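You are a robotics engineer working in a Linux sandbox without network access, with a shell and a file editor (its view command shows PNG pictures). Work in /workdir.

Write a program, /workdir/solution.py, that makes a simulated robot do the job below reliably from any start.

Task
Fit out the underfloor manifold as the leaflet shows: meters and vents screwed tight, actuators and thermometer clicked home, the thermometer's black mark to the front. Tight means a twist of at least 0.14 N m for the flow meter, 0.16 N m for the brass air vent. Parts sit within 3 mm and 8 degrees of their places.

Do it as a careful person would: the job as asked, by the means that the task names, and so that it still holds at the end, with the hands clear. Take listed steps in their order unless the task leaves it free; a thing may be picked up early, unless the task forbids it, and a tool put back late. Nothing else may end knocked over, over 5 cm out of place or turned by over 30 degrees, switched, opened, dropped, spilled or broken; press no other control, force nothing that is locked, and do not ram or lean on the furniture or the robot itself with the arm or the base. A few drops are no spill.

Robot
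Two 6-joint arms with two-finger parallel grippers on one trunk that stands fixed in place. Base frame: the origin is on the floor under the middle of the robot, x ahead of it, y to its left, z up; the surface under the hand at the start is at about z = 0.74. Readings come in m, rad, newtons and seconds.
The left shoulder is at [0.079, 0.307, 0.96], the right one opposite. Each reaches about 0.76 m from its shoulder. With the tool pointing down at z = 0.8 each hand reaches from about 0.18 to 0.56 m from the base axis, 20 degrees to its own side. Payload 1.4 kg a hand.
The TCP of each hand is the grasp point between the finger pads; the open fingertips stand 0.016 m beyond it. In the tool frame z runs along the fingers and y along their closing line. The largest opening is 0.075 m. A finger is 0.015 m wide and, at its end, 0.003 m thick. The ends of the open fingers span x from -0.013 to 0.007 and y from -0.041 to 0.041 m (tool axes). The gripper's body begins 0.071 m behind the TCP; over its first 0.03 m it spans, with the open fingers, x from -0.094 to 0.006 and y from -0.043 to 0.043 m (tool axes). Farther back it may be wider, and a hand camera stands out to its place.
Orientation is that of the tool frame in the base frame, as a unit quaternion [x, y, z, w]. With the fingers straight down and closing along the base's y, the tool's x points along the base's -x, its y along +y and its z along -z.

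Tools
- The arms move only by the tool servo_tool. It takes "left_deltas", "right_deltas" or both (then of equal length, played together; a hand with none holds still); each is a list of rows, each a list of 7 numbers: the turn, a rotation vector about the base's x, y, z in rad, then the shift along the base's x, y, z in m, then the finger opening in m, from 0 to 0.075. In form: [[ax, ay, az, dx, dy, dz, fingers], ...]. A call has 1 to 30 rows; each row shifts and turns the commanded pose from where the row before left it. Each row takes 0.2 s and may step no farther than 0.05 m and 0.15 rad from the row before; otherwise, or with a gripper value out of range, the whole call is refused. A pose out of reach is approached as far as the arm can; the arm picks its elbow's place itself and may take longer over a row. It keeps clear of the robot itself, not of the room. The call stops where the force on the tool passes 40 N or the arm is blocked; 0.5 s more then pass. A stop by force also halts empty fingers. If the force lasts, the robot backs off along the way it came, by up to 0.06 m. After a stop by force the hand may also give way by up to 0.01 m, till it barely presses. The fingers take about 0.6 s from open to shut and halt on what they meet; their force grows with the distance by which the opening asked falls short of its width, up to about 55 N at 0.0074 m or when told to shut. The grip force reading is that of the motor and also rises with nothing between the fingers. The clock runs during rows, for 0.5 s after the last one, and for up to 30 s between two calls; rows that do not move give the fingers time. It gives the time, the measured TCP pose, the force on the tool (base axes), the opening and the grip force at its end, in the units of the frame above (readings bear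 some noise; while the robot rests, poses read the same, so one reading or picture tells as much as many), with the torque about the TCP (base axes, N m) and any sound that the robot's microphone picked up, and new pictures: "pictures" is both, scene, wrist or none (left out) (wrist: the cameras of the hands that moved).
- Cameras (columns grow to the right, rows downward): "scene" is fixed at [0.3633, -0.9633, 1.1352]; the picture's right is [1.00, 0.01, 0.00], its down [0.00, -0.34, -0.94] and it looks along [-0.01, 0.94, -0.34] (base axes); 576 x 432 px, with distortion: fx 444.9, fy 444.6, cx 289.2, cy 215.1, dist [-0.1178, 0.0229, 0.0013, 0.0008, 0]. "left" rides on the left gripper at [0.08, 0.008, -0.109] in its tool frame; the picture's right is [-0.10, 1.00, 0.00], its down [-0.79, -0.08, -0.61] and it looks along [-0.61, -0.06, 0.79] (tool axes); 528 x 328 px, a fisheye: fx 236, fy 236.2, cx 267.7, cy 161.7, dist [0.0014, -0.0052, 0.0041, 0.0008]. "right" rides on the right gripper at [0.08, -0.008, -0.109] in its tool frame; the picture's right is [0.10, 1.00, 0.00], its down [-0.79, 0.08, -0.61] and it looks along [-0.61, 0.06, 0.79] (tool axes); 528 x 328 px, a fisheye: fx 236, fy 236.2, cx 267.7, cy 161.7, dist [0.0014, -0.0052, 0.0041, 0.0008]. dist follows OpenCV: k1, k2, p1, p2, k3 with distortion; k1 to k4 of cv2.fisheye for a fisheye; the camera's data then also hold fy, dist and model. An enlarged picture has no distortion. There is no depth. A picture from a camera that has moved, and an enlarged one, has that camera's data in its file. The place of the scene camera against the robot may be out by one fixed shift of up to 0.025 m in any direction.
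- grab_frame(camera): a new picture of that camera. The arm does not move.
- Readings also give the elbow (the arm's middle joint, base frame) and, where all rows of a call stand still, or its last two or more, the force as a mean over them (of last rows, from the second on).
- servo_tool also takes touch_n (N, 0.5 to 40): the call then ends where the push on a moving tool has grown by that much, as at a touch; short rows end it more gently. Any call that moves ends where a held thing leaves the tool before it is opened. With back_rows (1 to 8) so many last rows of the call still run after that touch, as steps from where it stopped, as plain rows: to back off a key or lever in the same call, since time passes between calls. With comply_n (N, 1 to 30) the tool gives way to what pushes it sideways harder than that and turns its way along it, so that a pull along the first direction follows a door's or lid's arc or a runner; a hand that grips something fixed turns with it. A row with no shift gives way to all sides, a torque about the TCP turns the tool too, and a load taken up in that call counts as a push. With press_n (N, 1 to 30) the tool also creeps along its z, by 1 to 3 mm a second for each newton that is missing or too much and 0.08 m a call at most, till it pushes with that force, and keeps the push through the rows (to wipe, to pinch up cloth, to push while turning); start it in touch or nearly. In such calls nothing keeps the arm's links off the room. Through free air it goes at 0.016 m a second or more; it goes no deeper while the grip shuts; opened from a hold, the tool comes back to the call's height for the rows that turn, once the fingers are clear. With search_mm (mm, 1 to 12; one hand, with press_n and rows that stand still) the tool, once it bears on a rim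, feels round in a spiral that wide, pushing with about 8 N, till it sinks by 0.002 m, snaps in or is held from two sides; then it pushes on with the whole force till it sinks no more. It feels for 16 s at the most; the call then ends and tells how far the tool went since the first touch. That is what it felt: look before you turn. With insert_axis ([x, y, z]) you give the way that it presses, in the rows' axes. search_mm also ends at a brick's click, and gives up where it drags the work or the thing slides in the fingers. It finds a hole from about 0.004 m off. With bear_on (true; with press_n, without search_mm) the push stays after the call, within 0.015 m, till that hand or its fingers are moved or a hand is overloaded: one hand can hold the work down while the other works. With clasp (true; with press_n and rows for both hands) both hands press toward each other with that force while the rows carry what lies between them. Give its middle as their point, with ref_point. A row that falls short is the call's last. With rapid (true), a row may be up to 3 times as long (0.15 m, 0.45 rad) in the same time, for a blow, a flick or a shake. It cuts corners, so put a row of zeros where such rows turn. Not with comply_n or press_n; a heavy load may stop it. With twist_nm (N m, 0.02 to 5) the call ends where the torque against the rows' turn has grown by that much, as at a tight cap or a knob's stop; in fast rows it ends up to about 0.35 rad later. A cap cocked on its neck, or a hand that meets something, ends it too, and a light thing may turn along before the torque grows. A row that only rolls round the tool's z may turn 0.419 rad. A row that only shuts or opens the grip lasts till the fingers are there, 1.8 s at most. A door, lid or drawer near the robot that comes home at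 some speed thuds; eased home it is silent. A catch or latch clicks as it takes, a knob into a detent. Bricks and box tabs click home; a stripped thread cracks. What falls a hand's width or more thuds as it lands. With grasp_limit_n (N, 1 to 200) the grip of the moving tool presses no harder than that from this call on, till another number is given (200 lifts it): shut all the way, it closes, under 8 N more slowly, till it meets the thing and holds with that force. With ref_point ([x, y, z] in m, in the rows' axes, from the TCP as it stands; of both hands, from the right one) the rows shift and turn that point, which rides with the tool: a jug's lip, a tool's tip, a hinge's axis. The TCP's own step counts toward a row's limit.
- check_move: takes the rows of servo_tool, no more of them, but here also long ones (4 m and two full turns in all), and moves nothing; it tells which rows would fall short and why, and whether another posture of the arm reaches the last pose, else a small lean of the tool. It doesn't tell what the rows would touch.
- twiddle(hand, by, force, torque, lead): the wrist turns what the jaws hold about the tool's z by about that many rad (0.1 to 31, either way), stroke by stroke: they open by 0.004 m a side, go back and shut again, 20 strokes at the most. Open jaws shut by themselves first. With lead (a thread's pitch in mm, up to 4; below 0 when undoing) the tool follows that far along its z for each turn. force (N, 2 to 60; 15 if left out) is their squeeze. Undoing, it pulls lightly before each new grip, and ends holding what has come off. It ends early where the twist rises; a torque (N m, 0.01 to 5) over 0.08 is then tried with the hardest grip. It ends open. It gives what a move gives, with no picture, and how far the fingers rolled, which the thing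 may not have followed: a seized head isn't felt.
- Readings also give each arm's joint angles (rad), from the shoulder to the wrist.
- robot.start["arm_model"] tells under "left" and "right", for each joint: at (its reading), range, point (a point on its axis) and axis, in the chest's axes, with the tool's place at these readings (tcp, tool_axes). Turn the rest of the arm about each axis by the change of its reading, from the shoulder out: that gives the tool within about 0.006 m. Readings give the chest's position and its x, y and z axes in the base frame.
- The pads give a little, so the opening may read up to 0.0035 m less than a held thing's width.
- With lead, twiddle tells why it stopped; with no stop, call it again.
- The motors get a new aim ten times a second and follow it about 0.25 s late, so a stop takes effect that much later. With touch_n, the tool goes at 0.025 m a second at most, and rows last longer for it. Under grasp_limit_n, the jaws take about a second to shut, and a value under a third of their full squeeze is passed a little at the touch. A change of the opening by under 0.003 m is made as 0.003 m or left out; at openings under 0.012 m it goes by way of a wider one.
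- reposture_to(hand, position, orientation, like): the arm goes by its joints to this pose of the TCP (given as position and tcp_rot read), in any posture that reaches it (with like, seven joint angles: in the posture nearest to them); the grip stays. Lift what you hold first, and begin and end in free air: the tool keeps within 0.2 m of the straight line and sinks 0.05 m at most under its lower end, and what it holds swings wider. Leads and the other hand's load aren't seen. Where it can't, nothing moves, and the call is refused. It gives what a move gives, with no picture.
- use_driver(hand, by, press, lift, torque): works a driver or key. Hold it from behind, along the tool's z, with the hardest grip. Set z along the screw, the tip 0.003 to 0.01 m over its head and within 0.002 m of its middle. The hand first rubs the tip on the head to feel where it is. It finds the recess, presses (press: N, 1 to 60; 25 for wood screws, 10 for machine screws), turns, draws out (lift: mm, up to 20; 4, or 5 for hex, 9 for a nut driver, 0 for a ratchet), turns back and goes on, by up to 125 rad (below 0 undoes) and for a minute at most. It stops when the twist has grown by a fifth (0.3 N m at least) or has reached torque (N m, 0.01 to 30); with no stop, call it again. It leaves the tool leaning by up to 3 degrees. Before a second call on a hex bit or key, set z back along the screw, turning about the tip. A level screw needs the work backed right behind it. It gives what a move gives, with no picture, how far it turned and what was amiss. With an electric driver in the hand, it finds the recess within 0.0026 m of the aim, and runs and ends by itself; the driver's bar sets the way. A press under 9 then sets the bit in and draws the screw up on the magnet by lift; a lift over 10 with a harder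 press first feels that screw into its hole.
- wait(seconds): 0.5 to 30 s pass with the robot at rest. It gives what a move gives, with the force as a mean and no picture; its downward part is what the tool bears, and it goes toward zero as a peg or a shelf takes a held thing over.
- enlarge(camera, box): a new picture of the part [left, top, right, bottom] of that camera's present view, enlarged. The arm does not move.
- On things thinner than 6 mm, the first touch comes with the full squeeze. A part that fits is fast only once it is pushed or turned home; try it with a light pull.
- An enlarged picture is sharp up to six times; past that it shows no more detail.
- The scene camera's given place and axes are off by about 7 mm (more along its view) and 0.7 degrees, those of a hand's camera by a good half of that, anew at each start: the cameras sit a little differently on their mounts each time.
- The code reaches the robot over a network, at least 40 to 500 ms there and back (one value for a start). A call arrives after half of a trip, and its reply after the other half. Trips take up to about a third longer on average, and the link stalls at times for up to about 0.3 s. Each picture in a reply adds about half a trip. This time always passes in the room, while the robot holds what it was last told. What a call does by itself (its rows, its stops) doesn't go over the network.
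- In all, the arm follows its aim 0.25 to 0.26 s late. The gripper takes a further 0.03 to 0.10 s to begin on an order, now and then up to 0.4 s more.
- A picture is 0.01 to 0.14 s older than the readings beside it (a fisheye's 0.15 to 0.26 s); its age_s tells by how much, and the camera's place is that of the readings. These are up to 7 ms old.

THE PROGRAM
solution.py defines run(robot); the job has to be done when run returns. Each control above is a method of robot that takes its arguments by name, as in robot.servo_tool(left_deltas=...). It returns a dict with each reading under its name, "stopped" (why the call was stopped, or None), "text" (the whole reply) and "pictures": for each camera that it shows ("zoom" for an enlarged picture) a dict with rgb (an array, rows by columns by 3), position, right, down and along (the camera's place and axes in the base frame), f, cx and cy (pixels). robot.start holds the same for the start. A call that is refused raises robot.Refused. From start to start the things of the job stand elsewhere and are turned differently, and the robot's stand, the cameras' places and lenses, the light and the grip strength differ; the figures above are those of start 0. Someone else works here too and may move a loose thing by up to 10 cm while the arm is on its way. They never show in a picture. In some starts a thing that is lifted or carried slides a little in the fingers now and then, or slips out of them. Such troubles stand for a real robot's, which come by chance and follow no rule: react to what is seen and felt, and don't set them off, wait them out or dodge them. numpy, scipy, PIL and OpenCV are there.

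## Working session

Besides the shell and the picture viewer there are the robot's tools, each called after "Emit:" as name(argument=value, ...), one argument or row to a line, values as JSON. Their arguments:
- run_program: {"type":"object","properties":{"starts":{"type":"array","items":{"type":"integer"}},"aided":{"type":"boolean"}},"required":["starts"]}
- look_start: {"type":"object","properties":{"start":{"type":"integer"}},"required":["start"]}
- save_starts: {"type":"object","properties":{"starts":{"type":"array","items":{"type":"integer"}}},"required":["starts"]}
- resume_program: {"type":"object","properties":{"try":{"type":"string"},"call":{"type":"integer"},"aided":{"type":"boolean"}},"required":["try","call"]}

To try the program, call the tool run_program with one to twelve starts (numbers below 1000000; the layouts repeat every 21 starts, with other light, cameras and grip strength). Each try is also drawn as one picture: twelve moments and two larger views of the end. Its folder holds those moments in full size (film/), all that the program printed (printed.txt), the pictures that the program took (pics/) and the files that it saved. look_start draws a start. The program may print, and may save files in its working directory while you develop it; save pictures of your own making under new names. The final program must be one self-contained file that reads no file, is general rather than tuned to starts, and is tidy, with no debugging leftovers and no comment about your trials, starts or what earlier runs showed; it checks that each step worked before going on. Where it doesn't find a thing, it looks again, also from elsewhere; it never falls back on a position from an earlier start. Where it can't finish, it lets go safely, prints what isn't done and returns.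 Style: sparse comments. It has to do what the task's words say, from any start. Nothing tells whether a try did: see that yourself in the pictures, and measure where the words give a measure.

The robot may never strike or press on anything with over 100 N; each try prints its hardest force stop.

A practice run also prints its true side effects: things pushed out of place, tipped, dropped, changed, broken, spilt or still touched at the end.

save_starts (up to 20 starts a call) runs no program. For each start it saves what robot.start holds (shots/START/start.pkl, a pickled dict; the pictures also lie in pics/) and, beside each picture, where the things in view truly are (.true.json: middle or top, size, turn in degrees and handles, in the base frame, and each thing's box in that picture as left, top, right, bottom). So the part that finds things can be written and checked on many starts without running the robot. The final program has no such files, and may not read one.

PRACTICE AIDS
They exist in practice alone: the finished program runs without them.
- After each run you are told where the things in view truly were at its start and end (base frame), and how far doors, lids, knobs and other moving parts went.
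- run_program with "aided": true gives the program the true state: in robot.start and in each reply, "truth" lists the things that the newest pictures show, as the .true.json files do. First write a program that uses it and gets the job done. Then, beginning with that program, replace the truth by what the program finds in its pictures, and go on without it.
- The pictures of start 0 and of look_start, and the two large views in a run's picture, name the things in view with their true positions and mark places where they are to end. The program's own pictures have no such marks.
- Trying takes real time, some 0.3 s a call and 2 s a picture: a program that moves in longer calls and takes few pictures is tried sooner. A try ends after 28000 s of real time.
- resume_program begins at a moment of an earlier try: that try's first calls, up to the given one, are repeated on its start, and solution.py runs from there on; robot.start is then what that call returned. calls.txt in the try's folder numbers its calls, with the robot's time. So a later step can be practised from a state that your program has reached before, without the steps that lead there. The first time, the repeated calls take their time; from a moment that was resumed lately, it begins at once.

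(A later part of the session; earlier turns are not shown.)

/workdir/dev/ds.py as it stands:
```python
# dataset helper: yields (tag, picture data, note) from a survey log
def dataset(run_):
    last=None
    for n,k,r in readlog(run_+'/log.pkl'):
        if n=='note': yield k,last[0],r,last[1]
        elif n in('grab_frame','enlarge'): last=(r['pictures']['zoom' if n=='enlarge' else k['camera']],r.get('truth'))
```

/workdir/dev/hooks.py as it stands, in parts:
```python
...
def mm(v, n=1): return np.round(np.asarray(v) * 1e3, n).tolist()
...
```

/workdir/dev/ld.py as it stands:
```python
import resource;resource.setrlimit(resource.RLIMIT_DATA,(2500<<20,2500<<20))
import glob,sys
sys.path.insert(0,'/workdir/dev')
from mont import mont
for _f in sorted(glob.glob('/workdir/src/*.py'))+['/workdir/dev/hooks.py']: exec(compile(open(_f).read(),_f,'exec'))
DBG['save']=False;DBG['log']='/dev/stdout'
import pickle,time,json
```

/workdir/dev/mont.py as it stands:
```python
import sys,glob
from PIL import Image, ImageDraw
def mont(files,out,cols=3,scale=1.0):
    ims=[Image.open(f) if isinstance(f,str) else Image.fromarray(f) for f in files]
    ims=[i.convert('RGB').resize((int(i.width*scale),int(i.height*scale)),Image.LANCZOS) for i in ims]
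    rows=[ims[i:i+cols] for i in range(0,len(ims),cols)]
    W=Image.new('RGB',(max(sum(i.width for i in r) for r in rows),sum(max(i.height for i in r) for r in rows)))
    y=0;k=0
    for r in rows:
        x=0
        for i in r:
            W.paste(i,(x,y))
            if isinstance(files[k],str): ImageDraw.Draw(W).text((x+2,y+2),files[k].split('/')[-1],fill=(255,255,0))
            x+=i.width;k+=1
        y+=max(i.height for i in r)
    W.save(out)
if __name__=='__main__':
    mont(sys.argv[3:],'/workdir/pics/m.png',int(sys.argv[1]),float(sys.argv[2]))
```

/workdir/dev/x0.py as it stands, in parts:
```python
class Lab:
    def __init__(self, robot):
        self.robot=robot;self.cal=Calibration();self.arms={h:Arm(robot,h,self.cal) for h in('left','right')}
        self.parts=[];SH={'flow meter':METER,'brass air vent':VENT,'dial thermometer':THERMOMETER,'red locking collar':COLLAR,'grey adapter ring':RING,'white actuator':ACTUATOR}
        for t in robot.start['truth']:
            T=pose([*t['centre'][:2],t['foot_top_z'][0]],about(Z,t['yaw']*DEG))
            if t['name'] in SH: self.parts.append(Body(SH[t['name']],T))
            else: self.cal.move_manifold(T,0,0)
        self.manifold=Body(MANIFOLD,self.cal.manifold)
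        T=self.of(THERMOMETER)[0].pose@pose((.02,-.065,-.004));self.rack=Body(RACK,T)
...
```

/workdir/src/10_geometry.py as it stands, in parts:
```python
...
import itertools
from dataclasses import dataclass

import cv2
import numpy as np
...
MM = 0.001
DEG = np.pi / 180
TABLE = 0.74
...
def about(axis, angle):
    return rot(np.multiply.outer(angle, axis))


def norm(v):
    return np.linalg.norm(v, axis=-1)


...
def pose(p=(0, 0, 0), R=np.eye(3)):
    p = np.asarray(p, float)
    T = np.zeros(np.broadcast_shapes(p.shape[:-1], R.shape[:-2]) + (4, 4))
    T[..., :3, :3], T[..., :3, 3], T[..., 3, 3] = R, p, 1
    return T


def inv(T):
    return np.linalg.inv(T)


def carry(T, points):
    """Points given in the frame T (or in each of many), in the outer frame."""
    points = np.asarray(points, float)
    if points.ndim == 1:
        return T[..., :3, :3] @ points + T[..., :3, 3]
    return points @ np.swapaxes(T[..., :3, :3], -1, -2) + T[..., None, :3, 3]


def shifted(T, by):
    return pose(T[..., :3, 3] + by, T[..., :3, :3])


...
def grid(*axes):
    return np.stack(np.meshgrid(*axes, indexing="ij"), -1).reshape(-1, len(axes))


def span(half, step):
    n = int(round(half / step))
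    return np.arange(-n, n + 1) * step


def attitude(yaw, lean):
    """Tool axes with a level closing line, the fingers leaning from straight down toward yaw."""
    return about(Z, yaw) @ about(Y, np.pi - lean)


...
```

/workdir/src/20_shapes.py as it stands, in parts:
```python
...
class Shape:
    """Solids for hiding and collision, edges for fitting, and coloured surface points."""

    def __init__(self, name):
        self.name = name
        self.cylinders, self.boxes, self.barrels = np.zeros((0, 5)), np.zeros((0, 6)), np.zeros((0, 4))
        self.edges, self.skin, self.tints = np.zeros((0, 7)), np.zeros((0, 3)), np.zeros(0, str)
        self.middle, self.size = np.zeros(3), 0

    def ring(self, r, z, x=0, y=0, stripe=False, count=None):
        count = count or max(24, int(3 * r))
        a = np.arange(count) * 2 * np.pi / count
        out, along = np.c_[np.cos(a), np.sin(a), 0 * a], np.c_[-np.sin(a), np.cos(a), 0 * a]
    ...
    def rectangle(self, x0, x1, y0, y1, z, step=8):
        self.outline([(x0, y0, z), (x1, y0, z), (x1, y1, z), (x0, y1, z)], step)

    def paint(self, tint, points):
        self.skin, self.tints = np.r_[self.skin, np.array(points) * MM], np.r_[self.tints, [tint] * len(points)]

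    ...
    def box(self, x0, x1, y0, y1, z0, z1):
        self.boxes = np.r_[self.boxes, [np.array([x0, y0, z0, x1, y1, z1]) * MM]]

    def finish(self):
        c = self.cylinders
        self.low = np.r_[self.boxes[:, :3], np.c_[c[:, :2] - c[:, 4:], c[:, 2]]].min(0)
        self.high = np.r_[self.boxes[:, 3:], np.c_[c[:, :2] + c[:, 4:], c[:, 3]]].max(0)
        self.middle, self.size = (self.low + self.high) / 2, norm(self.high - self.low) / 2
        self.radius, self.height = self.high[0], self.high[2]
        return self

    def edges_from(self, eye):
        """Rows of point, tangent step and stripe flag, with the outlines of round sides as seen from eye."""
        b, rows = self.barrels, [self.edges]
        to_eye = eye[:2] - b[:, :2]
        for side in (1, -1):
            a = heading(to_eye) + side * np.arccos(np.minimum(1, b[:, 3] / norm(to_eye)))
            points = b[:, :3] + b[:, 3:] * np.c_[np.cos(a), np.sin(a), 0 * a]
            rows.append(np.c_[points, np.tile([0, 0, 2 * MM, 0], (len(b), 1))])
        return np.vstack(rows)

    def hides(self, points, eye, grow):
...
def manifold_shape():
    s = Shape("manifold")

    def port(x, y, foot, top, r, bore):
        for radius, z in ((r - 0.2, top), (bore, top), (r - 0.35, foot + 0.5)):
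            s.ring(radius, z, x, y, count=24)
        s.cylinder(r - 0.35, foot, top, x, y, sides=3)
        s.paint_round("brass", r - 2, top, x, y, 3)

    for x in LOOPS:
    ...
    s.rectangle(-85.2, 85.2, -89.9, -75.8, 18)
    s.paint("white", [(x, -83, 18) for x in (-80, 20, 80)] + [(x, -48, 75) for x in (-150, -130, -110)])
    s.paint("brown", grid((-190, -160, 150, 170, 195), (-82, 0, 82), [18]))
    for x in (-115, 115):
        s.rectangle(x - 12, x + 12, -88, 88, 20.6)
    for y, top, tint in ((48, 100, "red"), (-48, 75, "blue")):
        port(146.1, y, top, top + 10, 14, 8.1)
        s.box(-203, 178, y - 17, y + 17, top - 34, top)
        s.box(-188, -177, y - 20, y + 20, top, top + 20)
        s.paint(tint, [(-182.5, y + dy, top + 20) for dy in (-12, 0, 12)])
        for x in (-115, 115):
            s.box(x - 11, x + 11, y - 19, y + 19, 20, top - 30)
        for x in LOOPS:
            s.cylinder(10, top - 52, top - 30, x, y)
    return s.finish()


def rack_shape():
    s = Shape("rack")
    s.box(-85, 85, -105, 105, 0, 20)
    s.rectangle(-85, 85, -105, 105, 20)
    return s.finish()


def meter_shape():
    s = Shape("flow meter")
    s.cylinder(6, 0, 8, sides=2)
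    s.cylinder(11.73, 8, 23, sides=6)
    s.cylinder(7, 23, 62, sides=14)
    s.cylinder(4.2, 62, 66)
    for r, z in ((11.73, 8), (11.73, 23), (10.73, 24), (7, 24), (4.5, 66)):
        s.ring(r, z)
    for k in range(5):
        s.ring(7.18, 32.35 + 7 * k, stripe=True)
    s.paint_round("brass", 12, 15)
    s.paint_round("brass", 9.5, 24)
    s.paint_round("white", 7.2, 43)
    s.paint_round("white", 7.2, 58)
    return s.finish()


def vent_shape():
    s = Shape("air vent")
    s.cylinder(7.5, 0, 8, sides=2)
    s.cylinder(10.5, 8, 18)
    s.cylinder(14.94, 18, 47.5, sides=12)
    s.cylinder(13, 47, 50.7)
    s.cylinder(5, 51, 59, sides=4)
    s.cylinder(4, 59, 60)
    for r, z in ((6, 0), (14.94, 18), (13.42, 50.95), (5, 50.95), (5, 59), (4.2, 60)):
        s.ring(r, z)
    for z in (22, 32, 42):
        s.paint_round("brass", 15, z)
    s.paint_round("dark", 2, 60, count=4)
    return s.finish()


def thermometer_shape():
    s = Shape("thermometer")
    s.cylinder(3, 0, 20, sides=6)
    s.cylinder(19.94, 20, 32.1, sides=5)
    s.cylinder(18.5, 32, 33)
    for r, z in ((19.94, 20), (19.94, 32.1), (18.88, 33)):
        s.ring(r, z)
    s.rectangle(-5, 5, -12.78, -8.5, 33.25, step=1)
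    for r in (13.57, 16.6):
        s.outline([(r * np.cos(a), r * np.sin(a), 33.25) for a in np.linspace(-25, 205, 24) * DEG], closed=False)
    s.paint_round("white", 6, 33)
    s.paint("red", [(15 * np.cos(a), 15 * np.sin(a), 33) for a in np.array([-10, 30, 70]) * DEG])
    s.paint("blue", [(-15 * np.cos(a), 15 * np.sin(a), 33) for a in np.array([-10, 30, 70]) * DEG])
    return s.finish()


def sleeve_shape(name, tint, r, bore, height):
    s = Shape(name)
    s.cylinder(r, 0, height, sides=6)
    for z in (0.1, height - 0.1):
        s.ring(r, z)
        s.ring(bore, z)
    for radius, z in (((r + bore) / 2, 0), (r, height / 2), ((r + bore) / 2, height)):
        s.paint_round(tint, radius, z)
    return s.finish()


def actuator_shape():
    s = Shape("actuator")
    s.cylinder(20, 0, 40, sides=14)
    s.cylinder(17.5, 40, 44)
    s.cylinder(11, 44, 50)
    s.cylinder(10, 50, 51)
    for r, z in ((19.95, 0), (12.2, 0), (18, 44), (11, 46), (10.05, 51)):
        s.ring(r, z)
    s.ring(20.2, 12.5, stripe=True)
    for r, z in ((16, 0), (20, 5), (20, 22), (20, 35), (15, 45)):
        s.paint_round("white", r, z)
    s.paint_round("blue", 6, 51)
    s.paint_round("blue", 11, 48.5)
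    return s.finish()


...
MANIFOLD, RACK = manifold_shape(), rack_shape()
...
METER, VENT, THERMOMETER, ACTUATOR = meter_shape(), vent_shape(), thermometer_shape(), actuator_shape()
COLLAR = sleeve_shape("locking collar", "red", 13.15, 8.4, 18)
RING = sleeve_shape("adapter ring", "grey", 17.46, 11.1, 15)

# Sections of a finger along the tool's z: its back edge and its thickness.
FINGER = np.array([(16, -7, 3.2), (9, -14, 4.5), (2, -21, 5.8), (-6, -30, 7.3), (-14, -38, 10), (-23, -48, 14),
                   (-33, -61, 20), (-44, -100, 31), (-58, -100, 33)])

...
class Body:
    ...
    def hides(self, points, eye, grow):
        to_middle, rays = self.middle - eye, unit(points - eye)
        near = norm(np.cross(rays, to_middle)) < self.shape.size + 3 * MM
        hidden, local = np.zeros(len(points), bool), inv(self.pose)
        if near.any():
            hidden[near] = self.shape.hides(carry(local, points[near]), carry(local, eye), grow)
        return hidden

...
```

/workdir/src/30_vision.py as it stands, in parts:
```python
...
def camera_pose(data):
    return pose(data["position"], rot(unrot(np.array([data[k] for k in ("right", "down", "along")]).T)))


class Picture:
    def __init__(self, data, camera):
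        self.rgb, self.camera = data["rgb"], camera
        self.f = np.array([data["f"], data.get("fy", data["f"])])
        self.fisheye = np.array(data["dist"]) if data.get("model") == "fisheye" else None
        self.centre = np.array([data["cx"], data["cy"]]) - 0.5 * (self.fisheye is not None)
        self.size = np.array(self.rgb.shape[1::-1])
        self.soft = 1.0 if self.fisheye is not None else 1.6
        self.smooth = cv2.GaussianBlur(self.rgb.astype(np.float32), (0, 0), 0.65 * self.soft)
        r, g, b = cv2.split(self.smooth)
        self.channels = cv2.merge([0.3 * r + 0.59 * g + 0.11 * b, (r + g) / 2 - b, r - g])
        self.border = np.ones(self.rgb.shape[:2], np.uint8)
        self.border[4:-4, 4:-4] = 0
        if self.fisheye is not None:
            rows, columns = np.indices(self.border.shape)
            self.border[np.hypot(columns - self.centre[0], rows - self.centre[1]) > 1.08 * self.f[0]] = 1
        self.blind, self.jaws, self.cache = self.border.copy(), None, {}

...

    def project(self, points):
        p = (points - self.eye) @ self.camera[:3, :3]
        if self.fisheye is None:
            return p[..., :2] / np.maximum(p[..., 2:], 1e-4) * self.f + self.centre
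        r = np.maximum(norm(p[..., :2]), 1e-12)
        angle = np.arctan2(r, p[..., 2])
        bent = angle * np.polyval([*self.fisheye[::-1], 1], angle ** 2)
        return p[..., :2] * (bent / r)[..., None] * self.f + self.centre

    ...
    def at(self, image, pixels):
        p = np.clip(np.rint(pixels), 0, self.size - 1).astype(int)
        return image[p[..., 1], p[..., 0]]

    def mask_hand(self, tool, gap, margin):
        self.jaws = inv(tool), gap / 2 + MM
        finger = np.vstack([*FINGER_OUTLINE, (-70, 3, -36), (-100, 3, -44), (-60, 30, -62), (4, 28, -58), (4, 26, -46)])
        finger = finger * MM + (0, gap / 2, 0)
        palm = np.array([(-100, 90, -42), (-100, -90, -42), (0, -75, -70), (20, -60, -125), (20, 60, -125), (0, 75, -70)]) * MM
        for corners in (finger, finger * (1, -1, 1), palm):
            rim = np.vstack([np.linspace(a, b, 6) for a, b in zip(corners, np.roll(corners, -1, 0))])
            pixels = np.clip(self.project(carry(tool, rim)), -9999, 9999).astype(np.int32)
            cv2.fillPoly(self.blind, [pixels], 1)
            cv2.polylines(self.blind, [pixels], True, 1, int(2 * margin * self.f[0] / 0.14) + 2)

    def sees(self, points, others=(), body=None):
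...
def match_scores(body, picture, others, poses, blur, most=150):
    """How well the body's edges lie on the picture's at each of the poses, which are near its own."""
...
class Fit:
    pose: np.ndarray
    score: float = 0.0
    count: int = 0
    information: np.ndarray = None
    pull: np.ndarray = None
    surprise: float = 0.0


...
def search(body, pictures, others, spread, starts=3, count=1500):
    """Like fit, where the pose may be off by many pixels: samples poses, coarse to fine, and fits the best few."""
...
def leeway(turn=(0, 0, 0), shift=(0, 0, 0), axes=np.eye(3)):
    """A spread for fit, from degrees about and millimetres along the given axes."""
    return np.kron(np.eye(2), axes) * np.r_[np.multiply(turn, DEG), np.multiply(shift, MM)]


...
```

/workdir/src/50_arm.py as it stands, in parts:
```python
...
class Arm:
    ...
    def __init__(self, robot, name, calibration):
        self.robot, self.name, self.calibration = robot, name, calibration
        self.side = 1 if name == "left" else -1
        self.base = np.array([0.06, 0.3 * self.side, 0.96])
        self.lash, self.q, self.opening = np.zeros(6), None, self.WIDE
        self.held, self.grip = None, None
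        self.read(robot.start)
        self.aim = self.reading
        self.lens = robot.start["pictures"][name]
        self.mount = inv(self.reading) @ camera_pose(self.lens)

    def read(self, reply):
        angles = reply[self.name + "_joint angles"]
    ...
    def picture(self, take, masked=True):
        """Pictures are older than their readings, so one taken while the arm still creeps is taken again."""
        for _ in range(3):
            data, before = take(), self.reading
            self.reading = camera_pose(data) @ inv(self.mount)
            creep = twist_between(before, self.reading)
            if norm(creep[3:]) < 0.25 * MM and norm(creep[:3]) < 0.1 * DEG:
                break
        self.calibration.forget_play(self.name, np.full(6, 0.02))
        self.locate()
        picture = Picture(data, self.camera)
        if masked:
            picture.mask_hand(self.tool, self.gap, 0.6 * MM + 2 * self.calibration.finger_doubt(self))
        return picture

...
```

View /workdir/pics/m.png

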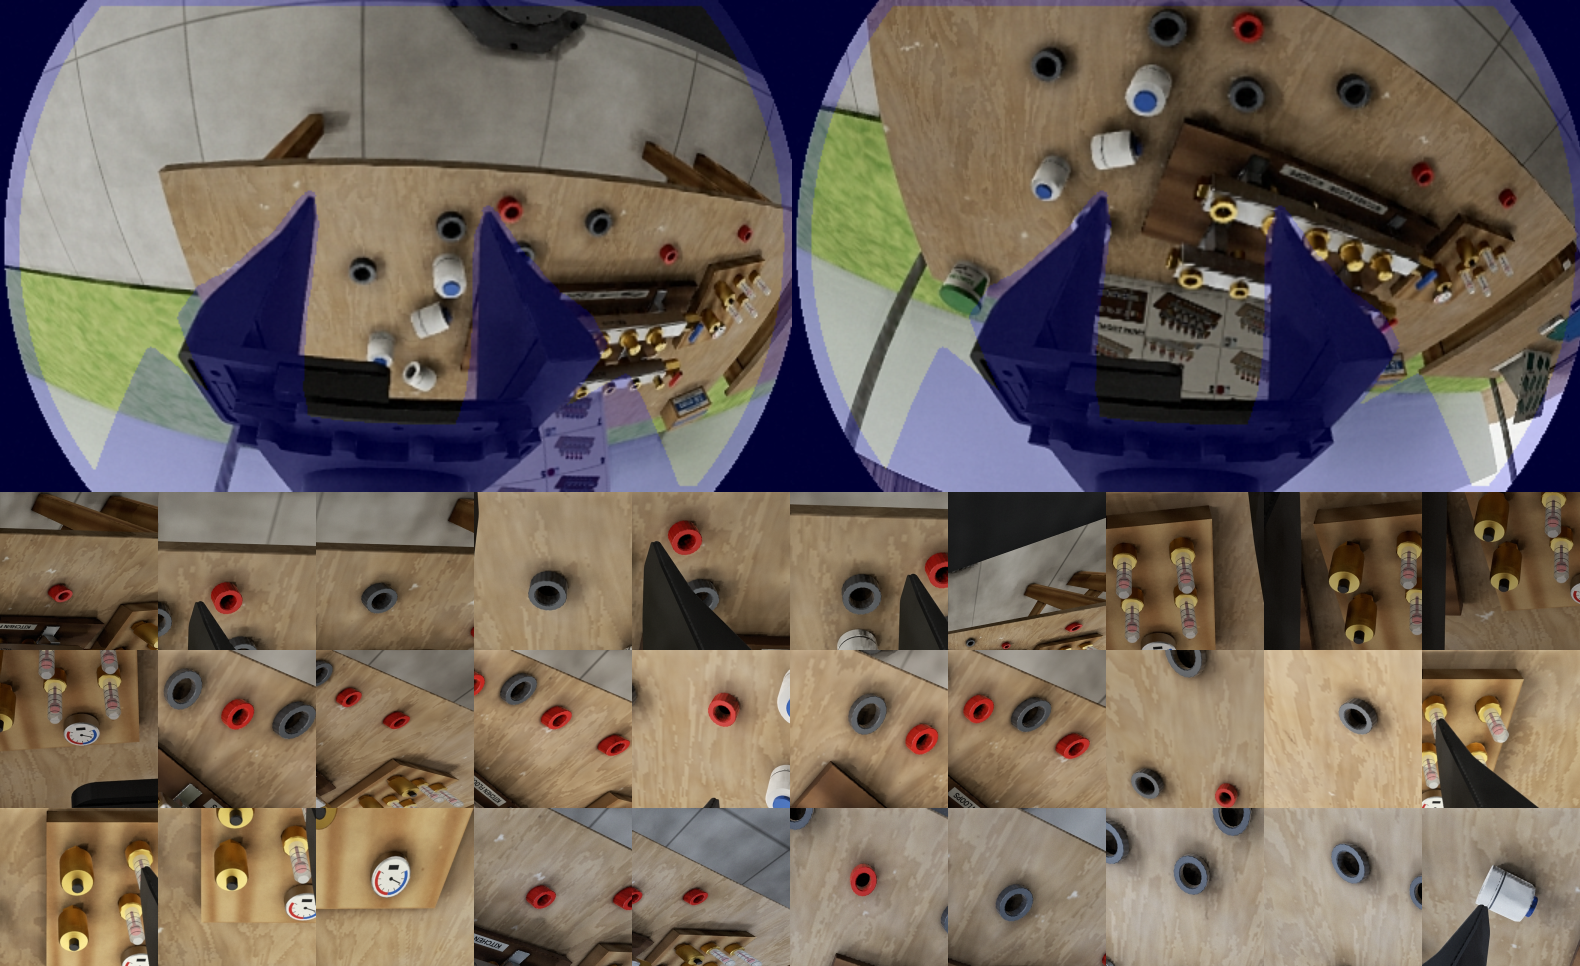

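```bash
cd /workdir && sed -i 's/palm = np.array(\[(-100, 90, -42), (-100, -90, -42), (0, -75, -70), (20, -60, -125), (20, 60, -125), (0, 75, -70)\])/palm = np.array([(-100, 60, -18), (-100, -60, -18), (0, -70, -72), (20, -60, -125), (20, 60, -125), (0, 70, -72)])/' src/30_vision.py && cat > /tmp/a.py <<'E'
exec(open('/workdir/dev/ld.py').read());exec(open('/workdir/dev/ds.py').read())
for run_ in sorted(glob.glob('runs/009_*'))[:7]:
  out={'left':[],'right':[]}
  for tag,d,nt,tr in dataset(run_):
        p=Picture(d,nt['camera']);p.mask_hand(nt['tool'],nt['gap'],3*MM)
        pts=grid(np.arange(.32,.7,.01),span(.5,.01),[TABLE]);pts=pts[p.sees(pts)]
        if len(pts)<20 or len(out[nt['hand']])>7: continue
        c=np.median(p.at(p.smooth,p.project(pts)),0)
        out[nt['hand']].append('%s%3d/%2.0f/%2.0f'%(tag[0],c[1],100*np.log(c[0]/c[1]),100*np.log(c[1]/c[2])))
  for h in out: print(run_[-7:],h[0],' '.join(out[h]))
E
timeout 500 python3 /tmp/a.py
```

```text
_start0 l w128/11/21 z136/14/28 z114/15/28 z149/13/24 z146/11/25 w114/15/25 w 96/15/24 w119/11/21
_start0 r w139/13/20 z 95/15/23 z129/14/15 z160/10/15 z140/12/18 z167/11/17 z107/15/17 z163/10/16
_start1 l w120/17/18 z100/25/32 z120/19/21 z130/17/22 z145/17/22 w 95/18/18 w 96/20/23 w116/17/17
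_start1 r w113/15/17 z 99/20/20 z 76/18/19 z101/18/19 z103/19/23 z140/12/15 z100/13/17 z146/12/16
start10 l w118/ 9/25 z129/15/32 z110/16/35 z152/11/32 z160/10/27 w109/10/26 w138/ 9/24 w149/ 9/25
start10 r w129/16/27 z125/17/26 z 88/16/29 z149/14/25 z180/11/21 z179/12/22 z179/12/20 z137/16/26
start13 l w123/16/22 z140/19/29 z103/26/32 z113/24/34 z157/17/26 w116/20/26 w132/16/22 w101/19/19
start13 r w145/16/22 z132/17/26 z136/17/22 z131/24/20 z142/13/19 z147/13/14 z113/19/20 z167/12/16
start15 l w112/19/23 z112/21/30 z103/24/32 z119/25/30 z133/18/27 w109/22/25 w 83/22/24 w112/19/22
start15 r w 96/17/22 z 69/23/32 z118/18/21 z107/19/23 z136/14/17 z136/13/18 z113/17/21 z136/14/20
start17 l w155/12/16 z141/18/23 z110/21/27 z141/16/22 z163/13/18 w167/12/16 w145/13/15 w119/13/17
start17 r w115/12/15 z 93/16/18 z 92/19/26 z137/11/13 z115/12/15 z159/ 8/11 z163/ 7/10 z144/ 9/13
start18 l w132/12/22 z116/16/29 z137/17/33 z113/17/32 z132/16/31 z137/15/30 w103/14/24 w140/10/21
start18 r w131/14/24 z116/13/21 z156/12/21 z153/14/24 z148/14/24 w118/14/22 z 26/35/53 z 72/24/31
```

```bash
cd /workdir && cat > /tmp/a.py <<'E'
exec(open('/workdir/dev/ld.py').read());exec(open('/workdir/dev/ds.py').read())
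import collections
SH={'flow meter':METER,'brass air vent':VENT,'dial thermometer':THERMOMETER,'red locking collar':COLLAR,'grey adapter ring':RING,'white actuator':ACTUATOR}
S=collections.defaultdict(list);sc=collections.defaultdict(list)
def add(b,p,gain):
    pts=carry(b.pose,b.shape.skin);v=p.sees(pts,[],b);c=p.at(p.smooth,p.project(pts))*gain
    for t,x in zip(b.shape.tints[v],c[v]): S[b.shape.name,str(t)].append(x)
for run_ in sorted(glob.glob('runs/009_*')):
  cast={}
  for tag,d,nt,tr in dataset(run_):
        p=Picture(d,nt['camera']);p.mask_hand(nt['tool'],nt['gap'],3*MM)
        if nt['hand'] not in cast:
            pts=grid(np.arange(.32,.7,.01),span(.5,.01),[TABLE]);pts=pts[p.sees(pts)]
            c=p.at(p.smooth,p.project(pts))+1;cast[nt['hand']]=np.exp((.16,0,-.22)-np.median(np.log(c/c[:,1:2]),0))
        gain=cast[nt['hand']]*np.clip(125/np.median(p.smooth[...,1][p.blind==0]),.7,1.6)
        if tag=='zoom':
            t=nt['thing']
            if t['foot_top_z'][1]-t['foot_top_z'][0]<SH[t['name']].height-.004: continue
            b=Body(SH[t['name']],pose([*t['centre'][:2],t['foot_top_z'][0]],about(Z,t['yaw']*DEG)))
            f=search(b,[p],[],leeway((2,2,3),(15,15,10)));b.pose=f.pose;sc[b.shape.name].append(round(f.score,2))
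            if f.score>.5:
                add(b,p,gain)
                pts=carry(b.pose,about(Z,np.arange(12)*.5)@X*(b.shape.radius+.012));pts=pts[p.sees(pts,[],b)]
                S['round',b.shape.name]+=list(p.at(p.smooth,p.project(pts))*gain)
        else:
            t=[t for t in tr if 'manif' in t['name']]
            if t:
                b=Body(MANIFOLD,pose([*t[0]['centre'][:2],TABLE],about(Z,t[0]['yaw']*DEG)));f=search(b,[p],[],leeway((2,2,2),(10,10,10)));b.pose=f.pose
                if f.score>.5 and f.count>100: add(b,p,gain)
for k,v in sorted(S.items()):
    v=np.array(v);L=v@(.3,.59,.11);a=(v[:,0]-v[:,1])/(L+30);b=(v[:,1]-v[:,2])/(L+30);P=lambda x:' '.join('%4.0f'%y for y in np.percentile(x,(5,25,50,75,95)))
    print('%-30s'%' '.join(k),'%4d'%len(v),'L',P(L),' a',P(a*100),' b',P(b*100),' a+b',P((a+b)*100))
for k,v in sc.items(): print(k,' '.join(map(str,sorted(v))))
E
timeout 550 python3 /tmp/a.py
```

```text
actuator blue                    20 L   63  101  101  102  126  a  -27  -27  -26  -18   -3  b  -59  -44  -44  -41  -13  a+b  -85  -71  -71  -58  -16
actuator white                   30 L  114  149  175  182  188  a    2    2    3    4    8  b   -0    0    1    2    6  a+b    2    2    4    6   13
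adapter ring grey               752 L   27   65   87   94  102  a   -4   -3   -2    3   10  b   -8   -7   -6    0    8  a+b  -12  -10   -8    3   18
air vent brass                  477 L   44   59   71   85  109  a   27   34   41   45   49  b   27   34   45   48   51  a+b   55   68   86   93   99
air vent dark                    92 L   54   65   69   75   91  a   -2   -1   -0    0    2  b   -5   -4   -3   -3   -1  a+b   -6   -5   -4   -2   -1
flow meter brass                186 L   52   71  115  187  242  a    9   13   21   38   50  b   26   35   40   43   49  a+b   43   51   61   76   96
flow meter white                170 L  113  134  146  161  192  a    4    8   13   18   33  b   -1    3    9   14   18  a+b   10   16   23   31   38
locking collar red              858 L   42   69   82   97  140  a   57   86  108  123  138  b    0    2    4    8   13  a+b   67   89  111  128  145
manifold blue                   136 L   67   88  101  115  136  a  -27  -17    2    9   13  b  -58  -39  -11    2   10  a+b  -82  -57   -9   10   21
manifold brass                 1563 L  113  153  173  190  215  a    5    8    9   11   16  b   15   21   25   29   36  a+b   22   29   34   40   51
manifold brown                  435 L   28   44   56   65   76  a   21   23   25   26   29  b   14   17   18   19   21  a+b   36   40   43   45   49
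manifold red                    138 L   83   97  107  123  139  a   18   26   41   75   97  b    1    2    6   10   12  a+b   28   36   48   79  101
manifold white                  571 L   97  126  169  191  218  a   -1    1    2    3    6  b   -3   -1    2    3    9  a+b   -3    0    3    6   15
round actuator                    9 L  104  105  108  134  144  a   10   11   13   14   16  b   10   13   13   16   16  a+b   21   24   27   29   32
round adapter ring              455 L   88  106  115  126  142  a   10   11   13   14   16  b   11   13   14   15   17  a+b   21   24   27   29   33
round air vent                  229 L   91  110  122  139  176  a   14   21   24   26   28  b   22   23   24   25   29  a+b   40   44   48   51   54
round flow meter                114 L  101  121  137  148  162  a   16   19   21   25   27  b   21   23   23   25   26  a+b   38   41   44   49   53
round locking collar            485 L   93  111  124  136  191  a   12   14   16   17   19  b   11   13   15   16   18  a+b   24   28   30   33   38
round thermometer                98 L   91  118  125  136  146  a    4   16   18   21   27  b    1   21   22   23   25  a+b    9   37   39   44   50
thermometer blue                 31 L   72   75   77   79   82  a  -38  -37  -36  -34  -31  b  -82  -73  -69  -63  -56  a+b -120 -110 -105  -99  -87
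thermometer red                  36 L   74   76   78   80   82  a  105  111  113  115  122  b    1    2    2    3    3  a+b  108  114  115  117  123
thermometer white               139 L  123  189  193  200  215  a   -0    1    2    2    5  b   -2   -1    1    2    6  a+b   -3    0    2    4   10
locking collar 0.5 0.53 0.53 0.55 0.59 0.59 0.6 0.61 0.62 0.62 0.62 0.64 0.64 0.65 0.66 0.66 0.66 0.67 0.67 0.67 0.67 0.68 0.68 0.68 0.69 0.69 0.69 0.69 0.69 0.69 0.7 0.7 0.71 0.71 0.71 0.71 0.72 0.72 0.73 0.73 0.74 0.74 0.74 0.75 0.75 0.79 0.81
adapter ring 0.33 0.49 0.5 0.5 0.5 0.51 0.51 0.52 0.52 0.53 0.53 0.53 0.53 0.53 0.54 0.55 0.55 0.55 0.55 0.55 0.56 0.56 0.57 0.57 0.57 0.58 0.59 0.59 0.59 0.59 0.59 0.59 0.59 0.61 0.61 0.61 0.61 0.61 0.61 0.62 0.62 0.63 0.64 0.64 0.64 0.64 0.64 0.65
flow meter 0.6 0.61 0.62 0.63 0.64 0.65 0.66 0.68 0.68 0.68 0.71 0.72
air vent 0.67 0.69 0.69 0.69 0.69 0.7 0.71 0.71 0.71 0.72 0.73 0.73 0.74 0.74 0.74 0.75 0.75 0.75 0.76 0.76 0.77 0.78 0.78 0.79
thermometer 0.72 0.74 0.77 0.77 0.78 0.78 0.79 0.79 0.79 0.79 0.8 0.81
actuator 0.66
```

```bash
cd /workdir && cat > /tmp/a.py <<'E'
exec(open('/workdir/dev/ld.py').read());exec(open('/workdir/dev/ds.py').read())
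# carve the valve handles from all wide views
acc={'red':0,'blue':0};n={'red':0,'blue':0}
G={t:grid(np.arange(-205,-160,2.),y+np.arange(-50,51,4.),np.arange(top-10,top+40,2.))*MM for t,y,top in(('red',48,100),('blue',-48,75))}
for run_ in sorted(glob.glob('runs/009_*')):
  for tag,d,nt,tr in dataset(run_):
    if tag=='wide' and nt['hand']=='left':
        p=Picture(d,nt['camera']);p.mask_hand(nt['tool'],nt['gap'],3*MM)
        t=[t for t in tr if 'manif' in t['name']]
        if not t: continue
        b=Body(MANIFOLD,pose([*t[0]['centre'][:2],TABLE],about(Z,t[0]['yaw']*DEG)));f=search(b,[p],[],leeway((2,2,2),(10,10,10)))
        if f.score>.55 and f.count>150:
            c=p.smooth;L=c@(.3,.59,.11)+30;M={'red':(c[...,0]-c[...,1])/L>.45,'blue':(c[...,0]-c[...,2])/L<-.2}
            for t in G:
                P=carry(f.pose,G[t])
                if p.sees(P).mean()>.95: acc[t]=acc[t]+p.at(M[t],p.project(P));n[t]+=1
for t in G:
    s=acc[t]/n[t];k=s>s.max()*.85;print(t,n[t],s.max(),mm(G[t][k].min(0)),mm(G[t][k].max(0)))
E
timeout 550 python3 /tmp/a.py
```

```text
red 20 1.0 [-187.0, 26.0, 98.0] [-179.0, 70.0, 122.0]
blue 10 1.0 [-191.0, -70.0, 65.0] [-175.0, -22.0, 105.0]
```

```bash
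cd /workdir && python3 - <<'E'
p='src/20_shapes.py';s=open(p).read()
s=s.replace('''    def __init__(self, name):
        self.name = name
''','''    def __init__(self, name, tint=None, tilts=(0,), holds=()):
        self.name, self.tint, self.tilts, self.holds = name, tint, np.array(tilts) * DEG, np.array(holds) * MM
''')
s=s.replace('''    """Solids for hiding and collision, edges for fitting, and coloured surface points."""''','''    """Solids for hiding and collision, edges for fitting, and coloured surface points.

    tilts are the angles of its axis at which it can rest, holds the heights at which it can be gripped.
    """''')
s=s.replace('''    def finish(self):''','''    def include(self, other, offset):
        x, y, z = np.array(offset) * MM
        self.cylinders = np.r_[self.cylinders, other.cylinders + (x, y, z, z, 0)]
        self.barrels = np.r_[self.barrels, other.barrels + (x, y, z, 0)]
        self.edges = np.r_[self.edges, other.edges + (x, y, z, 0, 0, 0, 0)]
        self.skin, self.tints = np.r_[self.skin, other.skin[::3] + (x, y, z)], np.r_[self.tints, other.tints[::3]]

    def finish(self):''')
s=s.replace('''    def edges_from(self, eye):''','''    def resting(self, tilt, yaw):
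        """Its pose on a floor at z = 0, its middle over the origin."""
        R, c = about(Z, yaw) @ about(Y, tilt), self.cylinders
        lowest = (c[:, 2:4] * np.cos(tilt) - c[:, 4:] * np.sin(tilt)).min() if tilt else 0
        return pose((*-(R @ self.middle)[:2], -lowest), R)

    def edges_from(self, eye):''')
s=s.replace('Shape("manifold")','Shape("manifold", "brown")').replace("s.box(-188, -177, y - 20, y + 20, top, top + 20)","s.box(-188, -178, y - 23, y + 23, top, top + 20)")
a=s.index("def rack_shape");b=s.index("def meter_shape")
s=s[:a]+'''def rack_shape(load=()):
    s = Shape("rack", "pine")
    s.box(-85, 85, -105, 105, 0, 20)
    s.rectangle(-85, 85, -105, 105, 20)
    s.paint("pine", grid((-72, -28, 30, 74), (-94, -45, 28, 94), [20]))
    for shape, offset in load:
        s.include(shape, offset)
    return s.finish()


'''+s[b:]
s=s.replace('Shape("flow meter")','Shape("flow meter", "brass", (0, 95), (18,))')
s=s.replace('Shape("air vent")','Shape("air vent", "brass", (0, 90), (39,))')
s=s.replace('Shape("thermometer")','Shape("thermometer", "white", (50, 90, 180), (26,))')
s=s.replace('s = Shape(name)\n','s = Shape(name, tint, (0, 90), (10.5, 13))\n')
s=s.replace('Shape("actuator")','Shape("actuator", "white", (0, 93), (24, 32))')
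s=s.replace('''RING = sleeve_shape("adapter ring", "grey", 17.46, 11.1, 15)
''','''RING = sleeve_shape("adapter ring", "grey", 17.46, 11.1, 15)
RACK_HOLES = [(METER, (x, y, 14)) for x in (-55, 0) for y in (-75, -15)] + [
    (VENT, (58, -70, 14)), (VENT, (58, 0, 14)), (THERMOMETER, (-20, 65, 4))]
LOADED_RACK = rack_shape(RACK_HOLES)
''')
open(p,'w').write(s)

p='src/30_vision.py';s=open(p).read()
s=s.replace('''    def __init__(self, data, camera):
''','''    def __init__(self, data, camera, cast=(1, 1, 1)):
''')
a=s.index("        self.smooth = cv2.Gauss");b=s.index("        self.border = np.ones")
s=s[:a]+s[b:]
s=s.replace("self.rgb, self.camera = data[\"rgb\"], camera","self.rgb, self.camera, self.cast = data[\"rgb\"], camera, np.array(cast)")
s=s.replace('''    def project(self, points):''','''    @cached_property
    def channels(self):
        """Brightness, yellowness and redness, with the camera's cast and exposure evened out."""
        usual = np.median(np.r_[self.rgb[::4, ::4, 1][self.blind[::4, ::4] == 0], 125])
        gain = self.cast * np.clip(125 / (usual + 1), 0.75, 1.5)
        r, g, b = cv2.split(cv2.GaussianBlur(self.rgb * gain.astype(np.float32), (0, 0), 0.65 * self.soft))
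        return cv2.merge([0.3 * r + 0.59 * g + 0.11 * b, (r + g) / 2 - b, r - g])

    @cached_property
    def tints(self):
        light, yellow, red = cv2.split(self.channels)
        a, b = red / (light + 30), (yellow - red / 2) / (light + 30)
        neutral, warm = (a + b < 0.14) & (a + b > -0.3), (a + b > 0.16) & (a < 0.36) & (b < 0.32)
        return {"white": neutral & (light > 90), "grey": neutral & (light < 135), "blue": a + b < -0.3,
                "red": (a > 0.5) & (b < 0.22), "brass": (b > 0.2) & (b > 1.6 * a) | (b > 0.32),
                "brown": warm & (light < 85) & (a > 0.17), "pine": warm & (light > 70) & (a + b > 0.37), "wood": warm}

    def tint(self, name, grow=0):
        if (name, grow) not in self.cache:
            mask = (self.tints[name] & (self.blind == 0)).astype(np.uint8)
            self.cache[name, grow] = cv2.dilate(mask, np.ones((2 * grow + 1,) * 2, np.uint8))
        return self.cache[name, grow]

    def project(self, points):''')
open(p,'w').write(s)
p='src/10_geometry.py';s=open(p).read()
s=s.replace("from dataclasses import dataclass\n","from dataclasses import dataclass\nfrom functools import cached_property\n")
s=s.replace('''def attitude(''','''def circle(radius, count):
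    angles = np.arange(count) * 2 * np.pi / count
    return radius * np.c_[np.cos(angles), np.sin(angles), 0 * angles]


def attitude(''')
open(p,'w').write(s)
p='src/50_arm.py';s=open(p).read()
s=s.replace("        self.mount = inv(self.reading) @ camera_pose(self.lens)\n","        self.mount = inv(self.reading) @ camera_pose(self.lens)\n        self.cast = colour_cast(self.lens, self.reading, self.gap)\n")
s=s.replace("picture = Picture(data, self.camera)","picture = Picture(data, self.camera, self.cast)")
open(p,'w').write(s)
E
cat > src/35_finding.py <<'E'


# ---------------------------------------------------------------- finding things by colour and outline

def workspace(step):
    return grid(np.arange(0.17, 0.82, step), span(0.68, step), [TABLE])


def colour_cast(data, tool, gap):
    """Gains that give the table top its usual colour."""
    picture = Picture(data, camera_pose(data))
    picture.mask_hand(tool, gap, 8 * MM)
    points = grid(np.arange(0.32, 0.7, 0.01), span(0.5, 0.01), [TABLE])
    colours = picture.at(picture.rgb, picture.project(points[picture.sees(points)])) + 1.0
    if len(colours) < 50:
        return np.ones(3)
    return np.exp(np.clip((0.16, 0, -0.22) - np.median(np.log(colours / colours[:, 1:2]), 0), -0.15, 0.15))


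def tint_scores(body, picture, others, poses, grow):
    """The share of the body's surface that has its proper colour, at each of the poses."""
    points = carry(body.pose, body.shape.skin)
    facing = ~np.any([b.hides(points, picture.eye, -0.4 * MM) for b in (body, *others)], 0)
    pixels, tints = picture.project(carry(poses, body.shape.skin[facing])), body.shape.tints[facing]
    free = picture.at(picture.blind, pixels) == 0
    hits = sum((picture.at(picture.tint(t, grow), pixels[..., tints == t, :]) * free[..., tints == t]).sum(-1) for t in set(tints))
    return hits / np.maximum(free.sum(-1), 0.6 * len(tints) + 1)


def suspects(shape, picture, others, spots):
    """Those of the spots where the picture shows a patch of the shape's colour and size that no known body explains."""
    def share(tint, points):
        pixels = picture.project(spots[:, None] + points)
        return picture.at(picture.tint(tint), pixels).sum(1) / np.maximum((picture.at(picture.blind, pixels) == 0).sum(1), 11)

    up, core, halo = Z * shape.radius, circle(0.7 * shape.radius, 16), circle(2.4 * shape.radius, 16)
    spots = spots[(norm(spots - picture.eye) < 0.62) & (picture.at(picture.tint(shape.tint, 8), picture.project(spots + up)) > 0)]
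    inside, outside = share(shape.tint, up + core), share(shape.tint, up + halo)
    if shape.tint == "white":
        inside += share("blue", up + core)
    order = np.argsort(outside - inside)
    spots = spots[order[((inside > 0.7) & (outside < 0.45) & (share("wood", up + halo) > 0.3))[order]]]
    for other in others:
        spots = spots[~other.hides(spots + up, picture.eye, 3 * MM)]
    found = []
    while len(spots):
        found.append(spots[0])
        spots = spots[norm(spots - spots[0]) > 2.2 * shape.radius]
    return found


def hunt(shape, picture, others, spots):
    """The best fit of the shape resting at or near one of the spots, with its colours counted into the score."""
    blur, trials = 4 if picture.fisheye is not None else 6, []
    for tilt in shape.tilts:
        turns = 48 if shape.size > 0.1 else 18 if 0 < tilt < np.pi else 1
        for yaw in np.arange(turns) * 2 * np.pi / turns:
            poses = shifted(shape.resting(tilt, yaw), spots)
            colour = tint_scores(Body(shape, poses.mean(0)), picture, (), poses, 2)
            best = np.argsort(-colour)[:40]
            edges = match_scores(Body(shape, poses[best[0]]), picture, others, poses[best], blur)
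            trials.append(((colour[best] + edges).max(), poses[best[np.argmax(colour[best] + edges)]]))
    results = []
    for _, where in sorted(trials, key=lambda trial: -trial[0])[:3]:
        body = Body(shape, where)
        depth = np.r_[0, 0, 0, 0.03 * (body.middle - picture.eye)]
        spread = np.c_[leeway((2.5, 2.5, 5), [3 + 25 * shape.size] * 3), depth]
        result = search(body, [picture], others, spread, starts=1, count=600)
        result.colour = tint_scores(Body(shape, result.pose), picture, others, result.pose, 1)
        results.append(result)
    return max(results, key=lambda result: result.score + 0.5 * result.colour)
E
sed -i 's/^    surprise: float = 0.0/    surprise: float = 0.0\n    colour: float = 0.0/' src/30_vision.py
cat > /tmp/a.py <<'E'
exec(open('/workdir/dev/ld.py').read());exec(open('/workdir/dev/ds.py').read())
res=[]
for run_ in sorted(glob.glob('runs/009_*')):
  cast={};o={'M':[],'R':[]}
  for tag,d,nt,tr in dataset(run_):
    if tag=='wide':
        cast.setdefault(nt['hand'],colour_cast(d,nt['raw']@inv(inv(nt['tool'])@nt['camera']),nt['gap']))
        p=Picture(d,nt['raw'],cast[nt['hand']]);p.mask_hand(nt['raw']@inv(inv(nt['tool'])@nt['camera']),nt['gap'],2*MM)
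        for key,sh,nm,loc in (('M',MANIFOLD,'manif',(0,0,0)),('R',LOADED_RACK,'thermo',(-.02,.065,0))):
            if key=='R' and nt['hand']=='right': continue
            t0=time.time();sp=workspace(.015)
            dens=p.at(p.tint(sh.tint,2),p.project(sp[:,None]+np.r_[circle(.3*sh.size,8),circle(.6*sh.size,8)]+Z*.02)).mean(1)
            sp=sp[np.argsort(-dens)[:500]]
            f=hunt(sh,p,[],sp);t=[t for t in tr if nm in t['name']]
            e=norm(carry(nt['camera']@inv(nt['raw'])@f.pose,loc)[:2]-t[0]['centre'][:2]) if t else 9
            o[key].append('%s%2.0f/%2.0f/%-3d'%('+' if e<.035 else '-',f.score*100,f.colour*100,f.count))
  print(run_[-2:],' '.join(o['M']),'|',' '.join(o['R']),'%.1f'%(time.time()-t0),flush=True)
E
timeout 570 python3 /tmp/a.py
```

```text
Traceback (most recent call last):
  File "/tmp/a.py", line 14, in <module>
    f=hunt(sh,p,[],sp);t=[t for t in tr if nm in t['name']]
  File "/workdir/src/35_finding.py", line 59, in hunt
    colour = tint_scores(Body(shape, poses.mean(0)), picture, (), poses, 2)
  File "/workdir/src/35_finding.py", line 26, in tint_scores
    hits = sum((picture.at(picture.tint(t, grow), pixels[..., tints == t, :]) * free[..., tints == t]).sum(-1) for t in set(tints))
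  File "/workdir/src/35_finding.py", line 26, in <genexpr>
    hits = sum((picture.at(picture.tint(t, grow), pixels[..., tints == t, :]) * free[..., tints == t]).sum(-1) for t in set(tints))
                           ~~~~~~~~~~~~^^^^^^^^^
  File "/workdir/src/30_vision.py", line 47, in tint
    mask = (self.tints[name] & (self.blind == 0)).astype(np.uint8)
            ~~~~~~~~~~^^^^^^
KeyError: np.str_('dark')
```

```bash
cd /workdir && sed -i 's/paint_round("dark"/paint_round("grey"/' src/20_shapes.py && timeout 570 python3 /tmp/a.py
```

```text
t0 +61/87/273 +67/75/253 +59/81/276 -24/51/277 +65/98/261 -28/53/169 +63/64/186 +61/89/239 | +52/85/470 +55/91/511 +57/74/403 +53/87/516 1.8
t1 +60/92/237 +67/84/277 +58/57/226 -20/76/253 +60/88/233 +59/82/209 -29/47/140 +55/88/228 | +52/81/339 -31/52/188 +49/86/517 +49/85/551 2.1
10 +61/98/268 -25/69/231 +61/96/311 +65/100/329 +61/98/301 -20/69/249 +61/100/252 +47/47/182 | +50/81/536 -20/46/393 +47/83/562 -39/29/100 1.7
13 +48/79/252 +65/42/140 +56/89/230 -22/55/234 +63/100/285 +44/61/173 +60/89/242 -25/84/233 | +50/73/503 +64/41/236 +52/79/511 -27/36/318 1.8
15 +54/93/283 +56/84/267 -36/31/117 -17/64/278 +60/100/276 -47/38/295 +58/98/218 +54/99/246 | +46/81/538 +47/80/427 +51/74/384 +46/84/588 1.9
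17 -38/51/265 -35/49/79  +63/87/272 -22/53/273 +62/100/272 +73/74/190 +63/99/269 -28/66/137 | +52/69/538 -25/35/208 +52/81/598 -26/59/233 1.6
18 +57/28/159 +53/95/259 -15/59/348 -35/79/341 -25/68/298 -30/62/87  -22/67/248 +69/93/355 | +54/83/521 +55/89/540 -36/39/270 +53/96/438 1.8
t4 -59/79/280 -17/69/277 +59/72/318 -20/63/312 +52/93/305 +63/90/174 +50/98/285 -22/52/233 | +47/85/347 -25/37/227 +44/80/553 +43/81/491 2.0
t6 +54/84/296 -14/51/240 -14/51/279 +58/78/330 +60/100/314 -23/57/251 +65/98/360 +73/80/241 | +47/65/413 -28/16/344 +50/77/562 -29/46/435 2.1
t7 +45/87/234 -47/71/260 +58/56/167 +45/84/283 +52/88/225 +56/96/338 -18/73/235 +65/98/362 | +45/78/444 +46/82/495 +46/49/328 -32/43/287 2.1
t8 +58/57/188 +65/83/243 +72/55/161 +69/75/240 +58/88/209 +59/82/198 +70/100/428 +68/98/388 | +51/80/324 +49/77/591 -24/41/267 -34/34/216 1.9
t9 -54/77/140 +62/98/286 -26/21/282 -42/51/220 +62/82/197 +60/100/291 -24/54/254 +34/56/221 | +53/73/452 +55/85/585 +53/37/269 -52/31/80  1.8
```

```bash
cd /workdir && cat > /tmp/a.py <<'E'
exec(open('/workdir/dev/ld.py').read());exec(open('/workdir/dev/ds.py').read())
ims=[];COL={COLLAR:(255,255,0),RING:(0,255,0),ACTUATOR:(255,0,255)}
for run_ in sorted(glob.glob('runs/009_*')):
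  cast={};i=0
  for tag,d,nt,tr in dataset(run_):
    if tag=='wide':
        cast.setdefault(nt['hand'],colour_cast(d,nt['raw']@inv(inv(nt['tool'])@nt['camera']),nt['gap']))
        p=Picture(d,nt['camera'],cast[nt['hand']]);p.mask_hand(nt['tool'],nt['gap'],2*MM)
        if i==0:
            t=[t for t in tr if 'manif' in t['name']][0];B=[Body(MANIFOLD,pose([*t['centre'][:2],TABLE],about(Z,t['yaw']*DEG)))]
        i+=1
        if i>4: break
        im=p.rgb.copy();t0=time.time()
        for sh in COL:
            for s in suspects(sh,p,B,workspace(.005)): cv2.circle(im,tuple(p.project(s+Z*sh.radius).astype(int)),9,COL[sh],2)
        ims.append(im[:270])
print(time.time()-t0)
mont(ims[0::2],'pics/m.png',4,.75);mont(ims[1::2],'pics/m2.png',4,.75)
E
timeout 570 python3 /tmp/a.py
```

```text
0.3224799633026123
```

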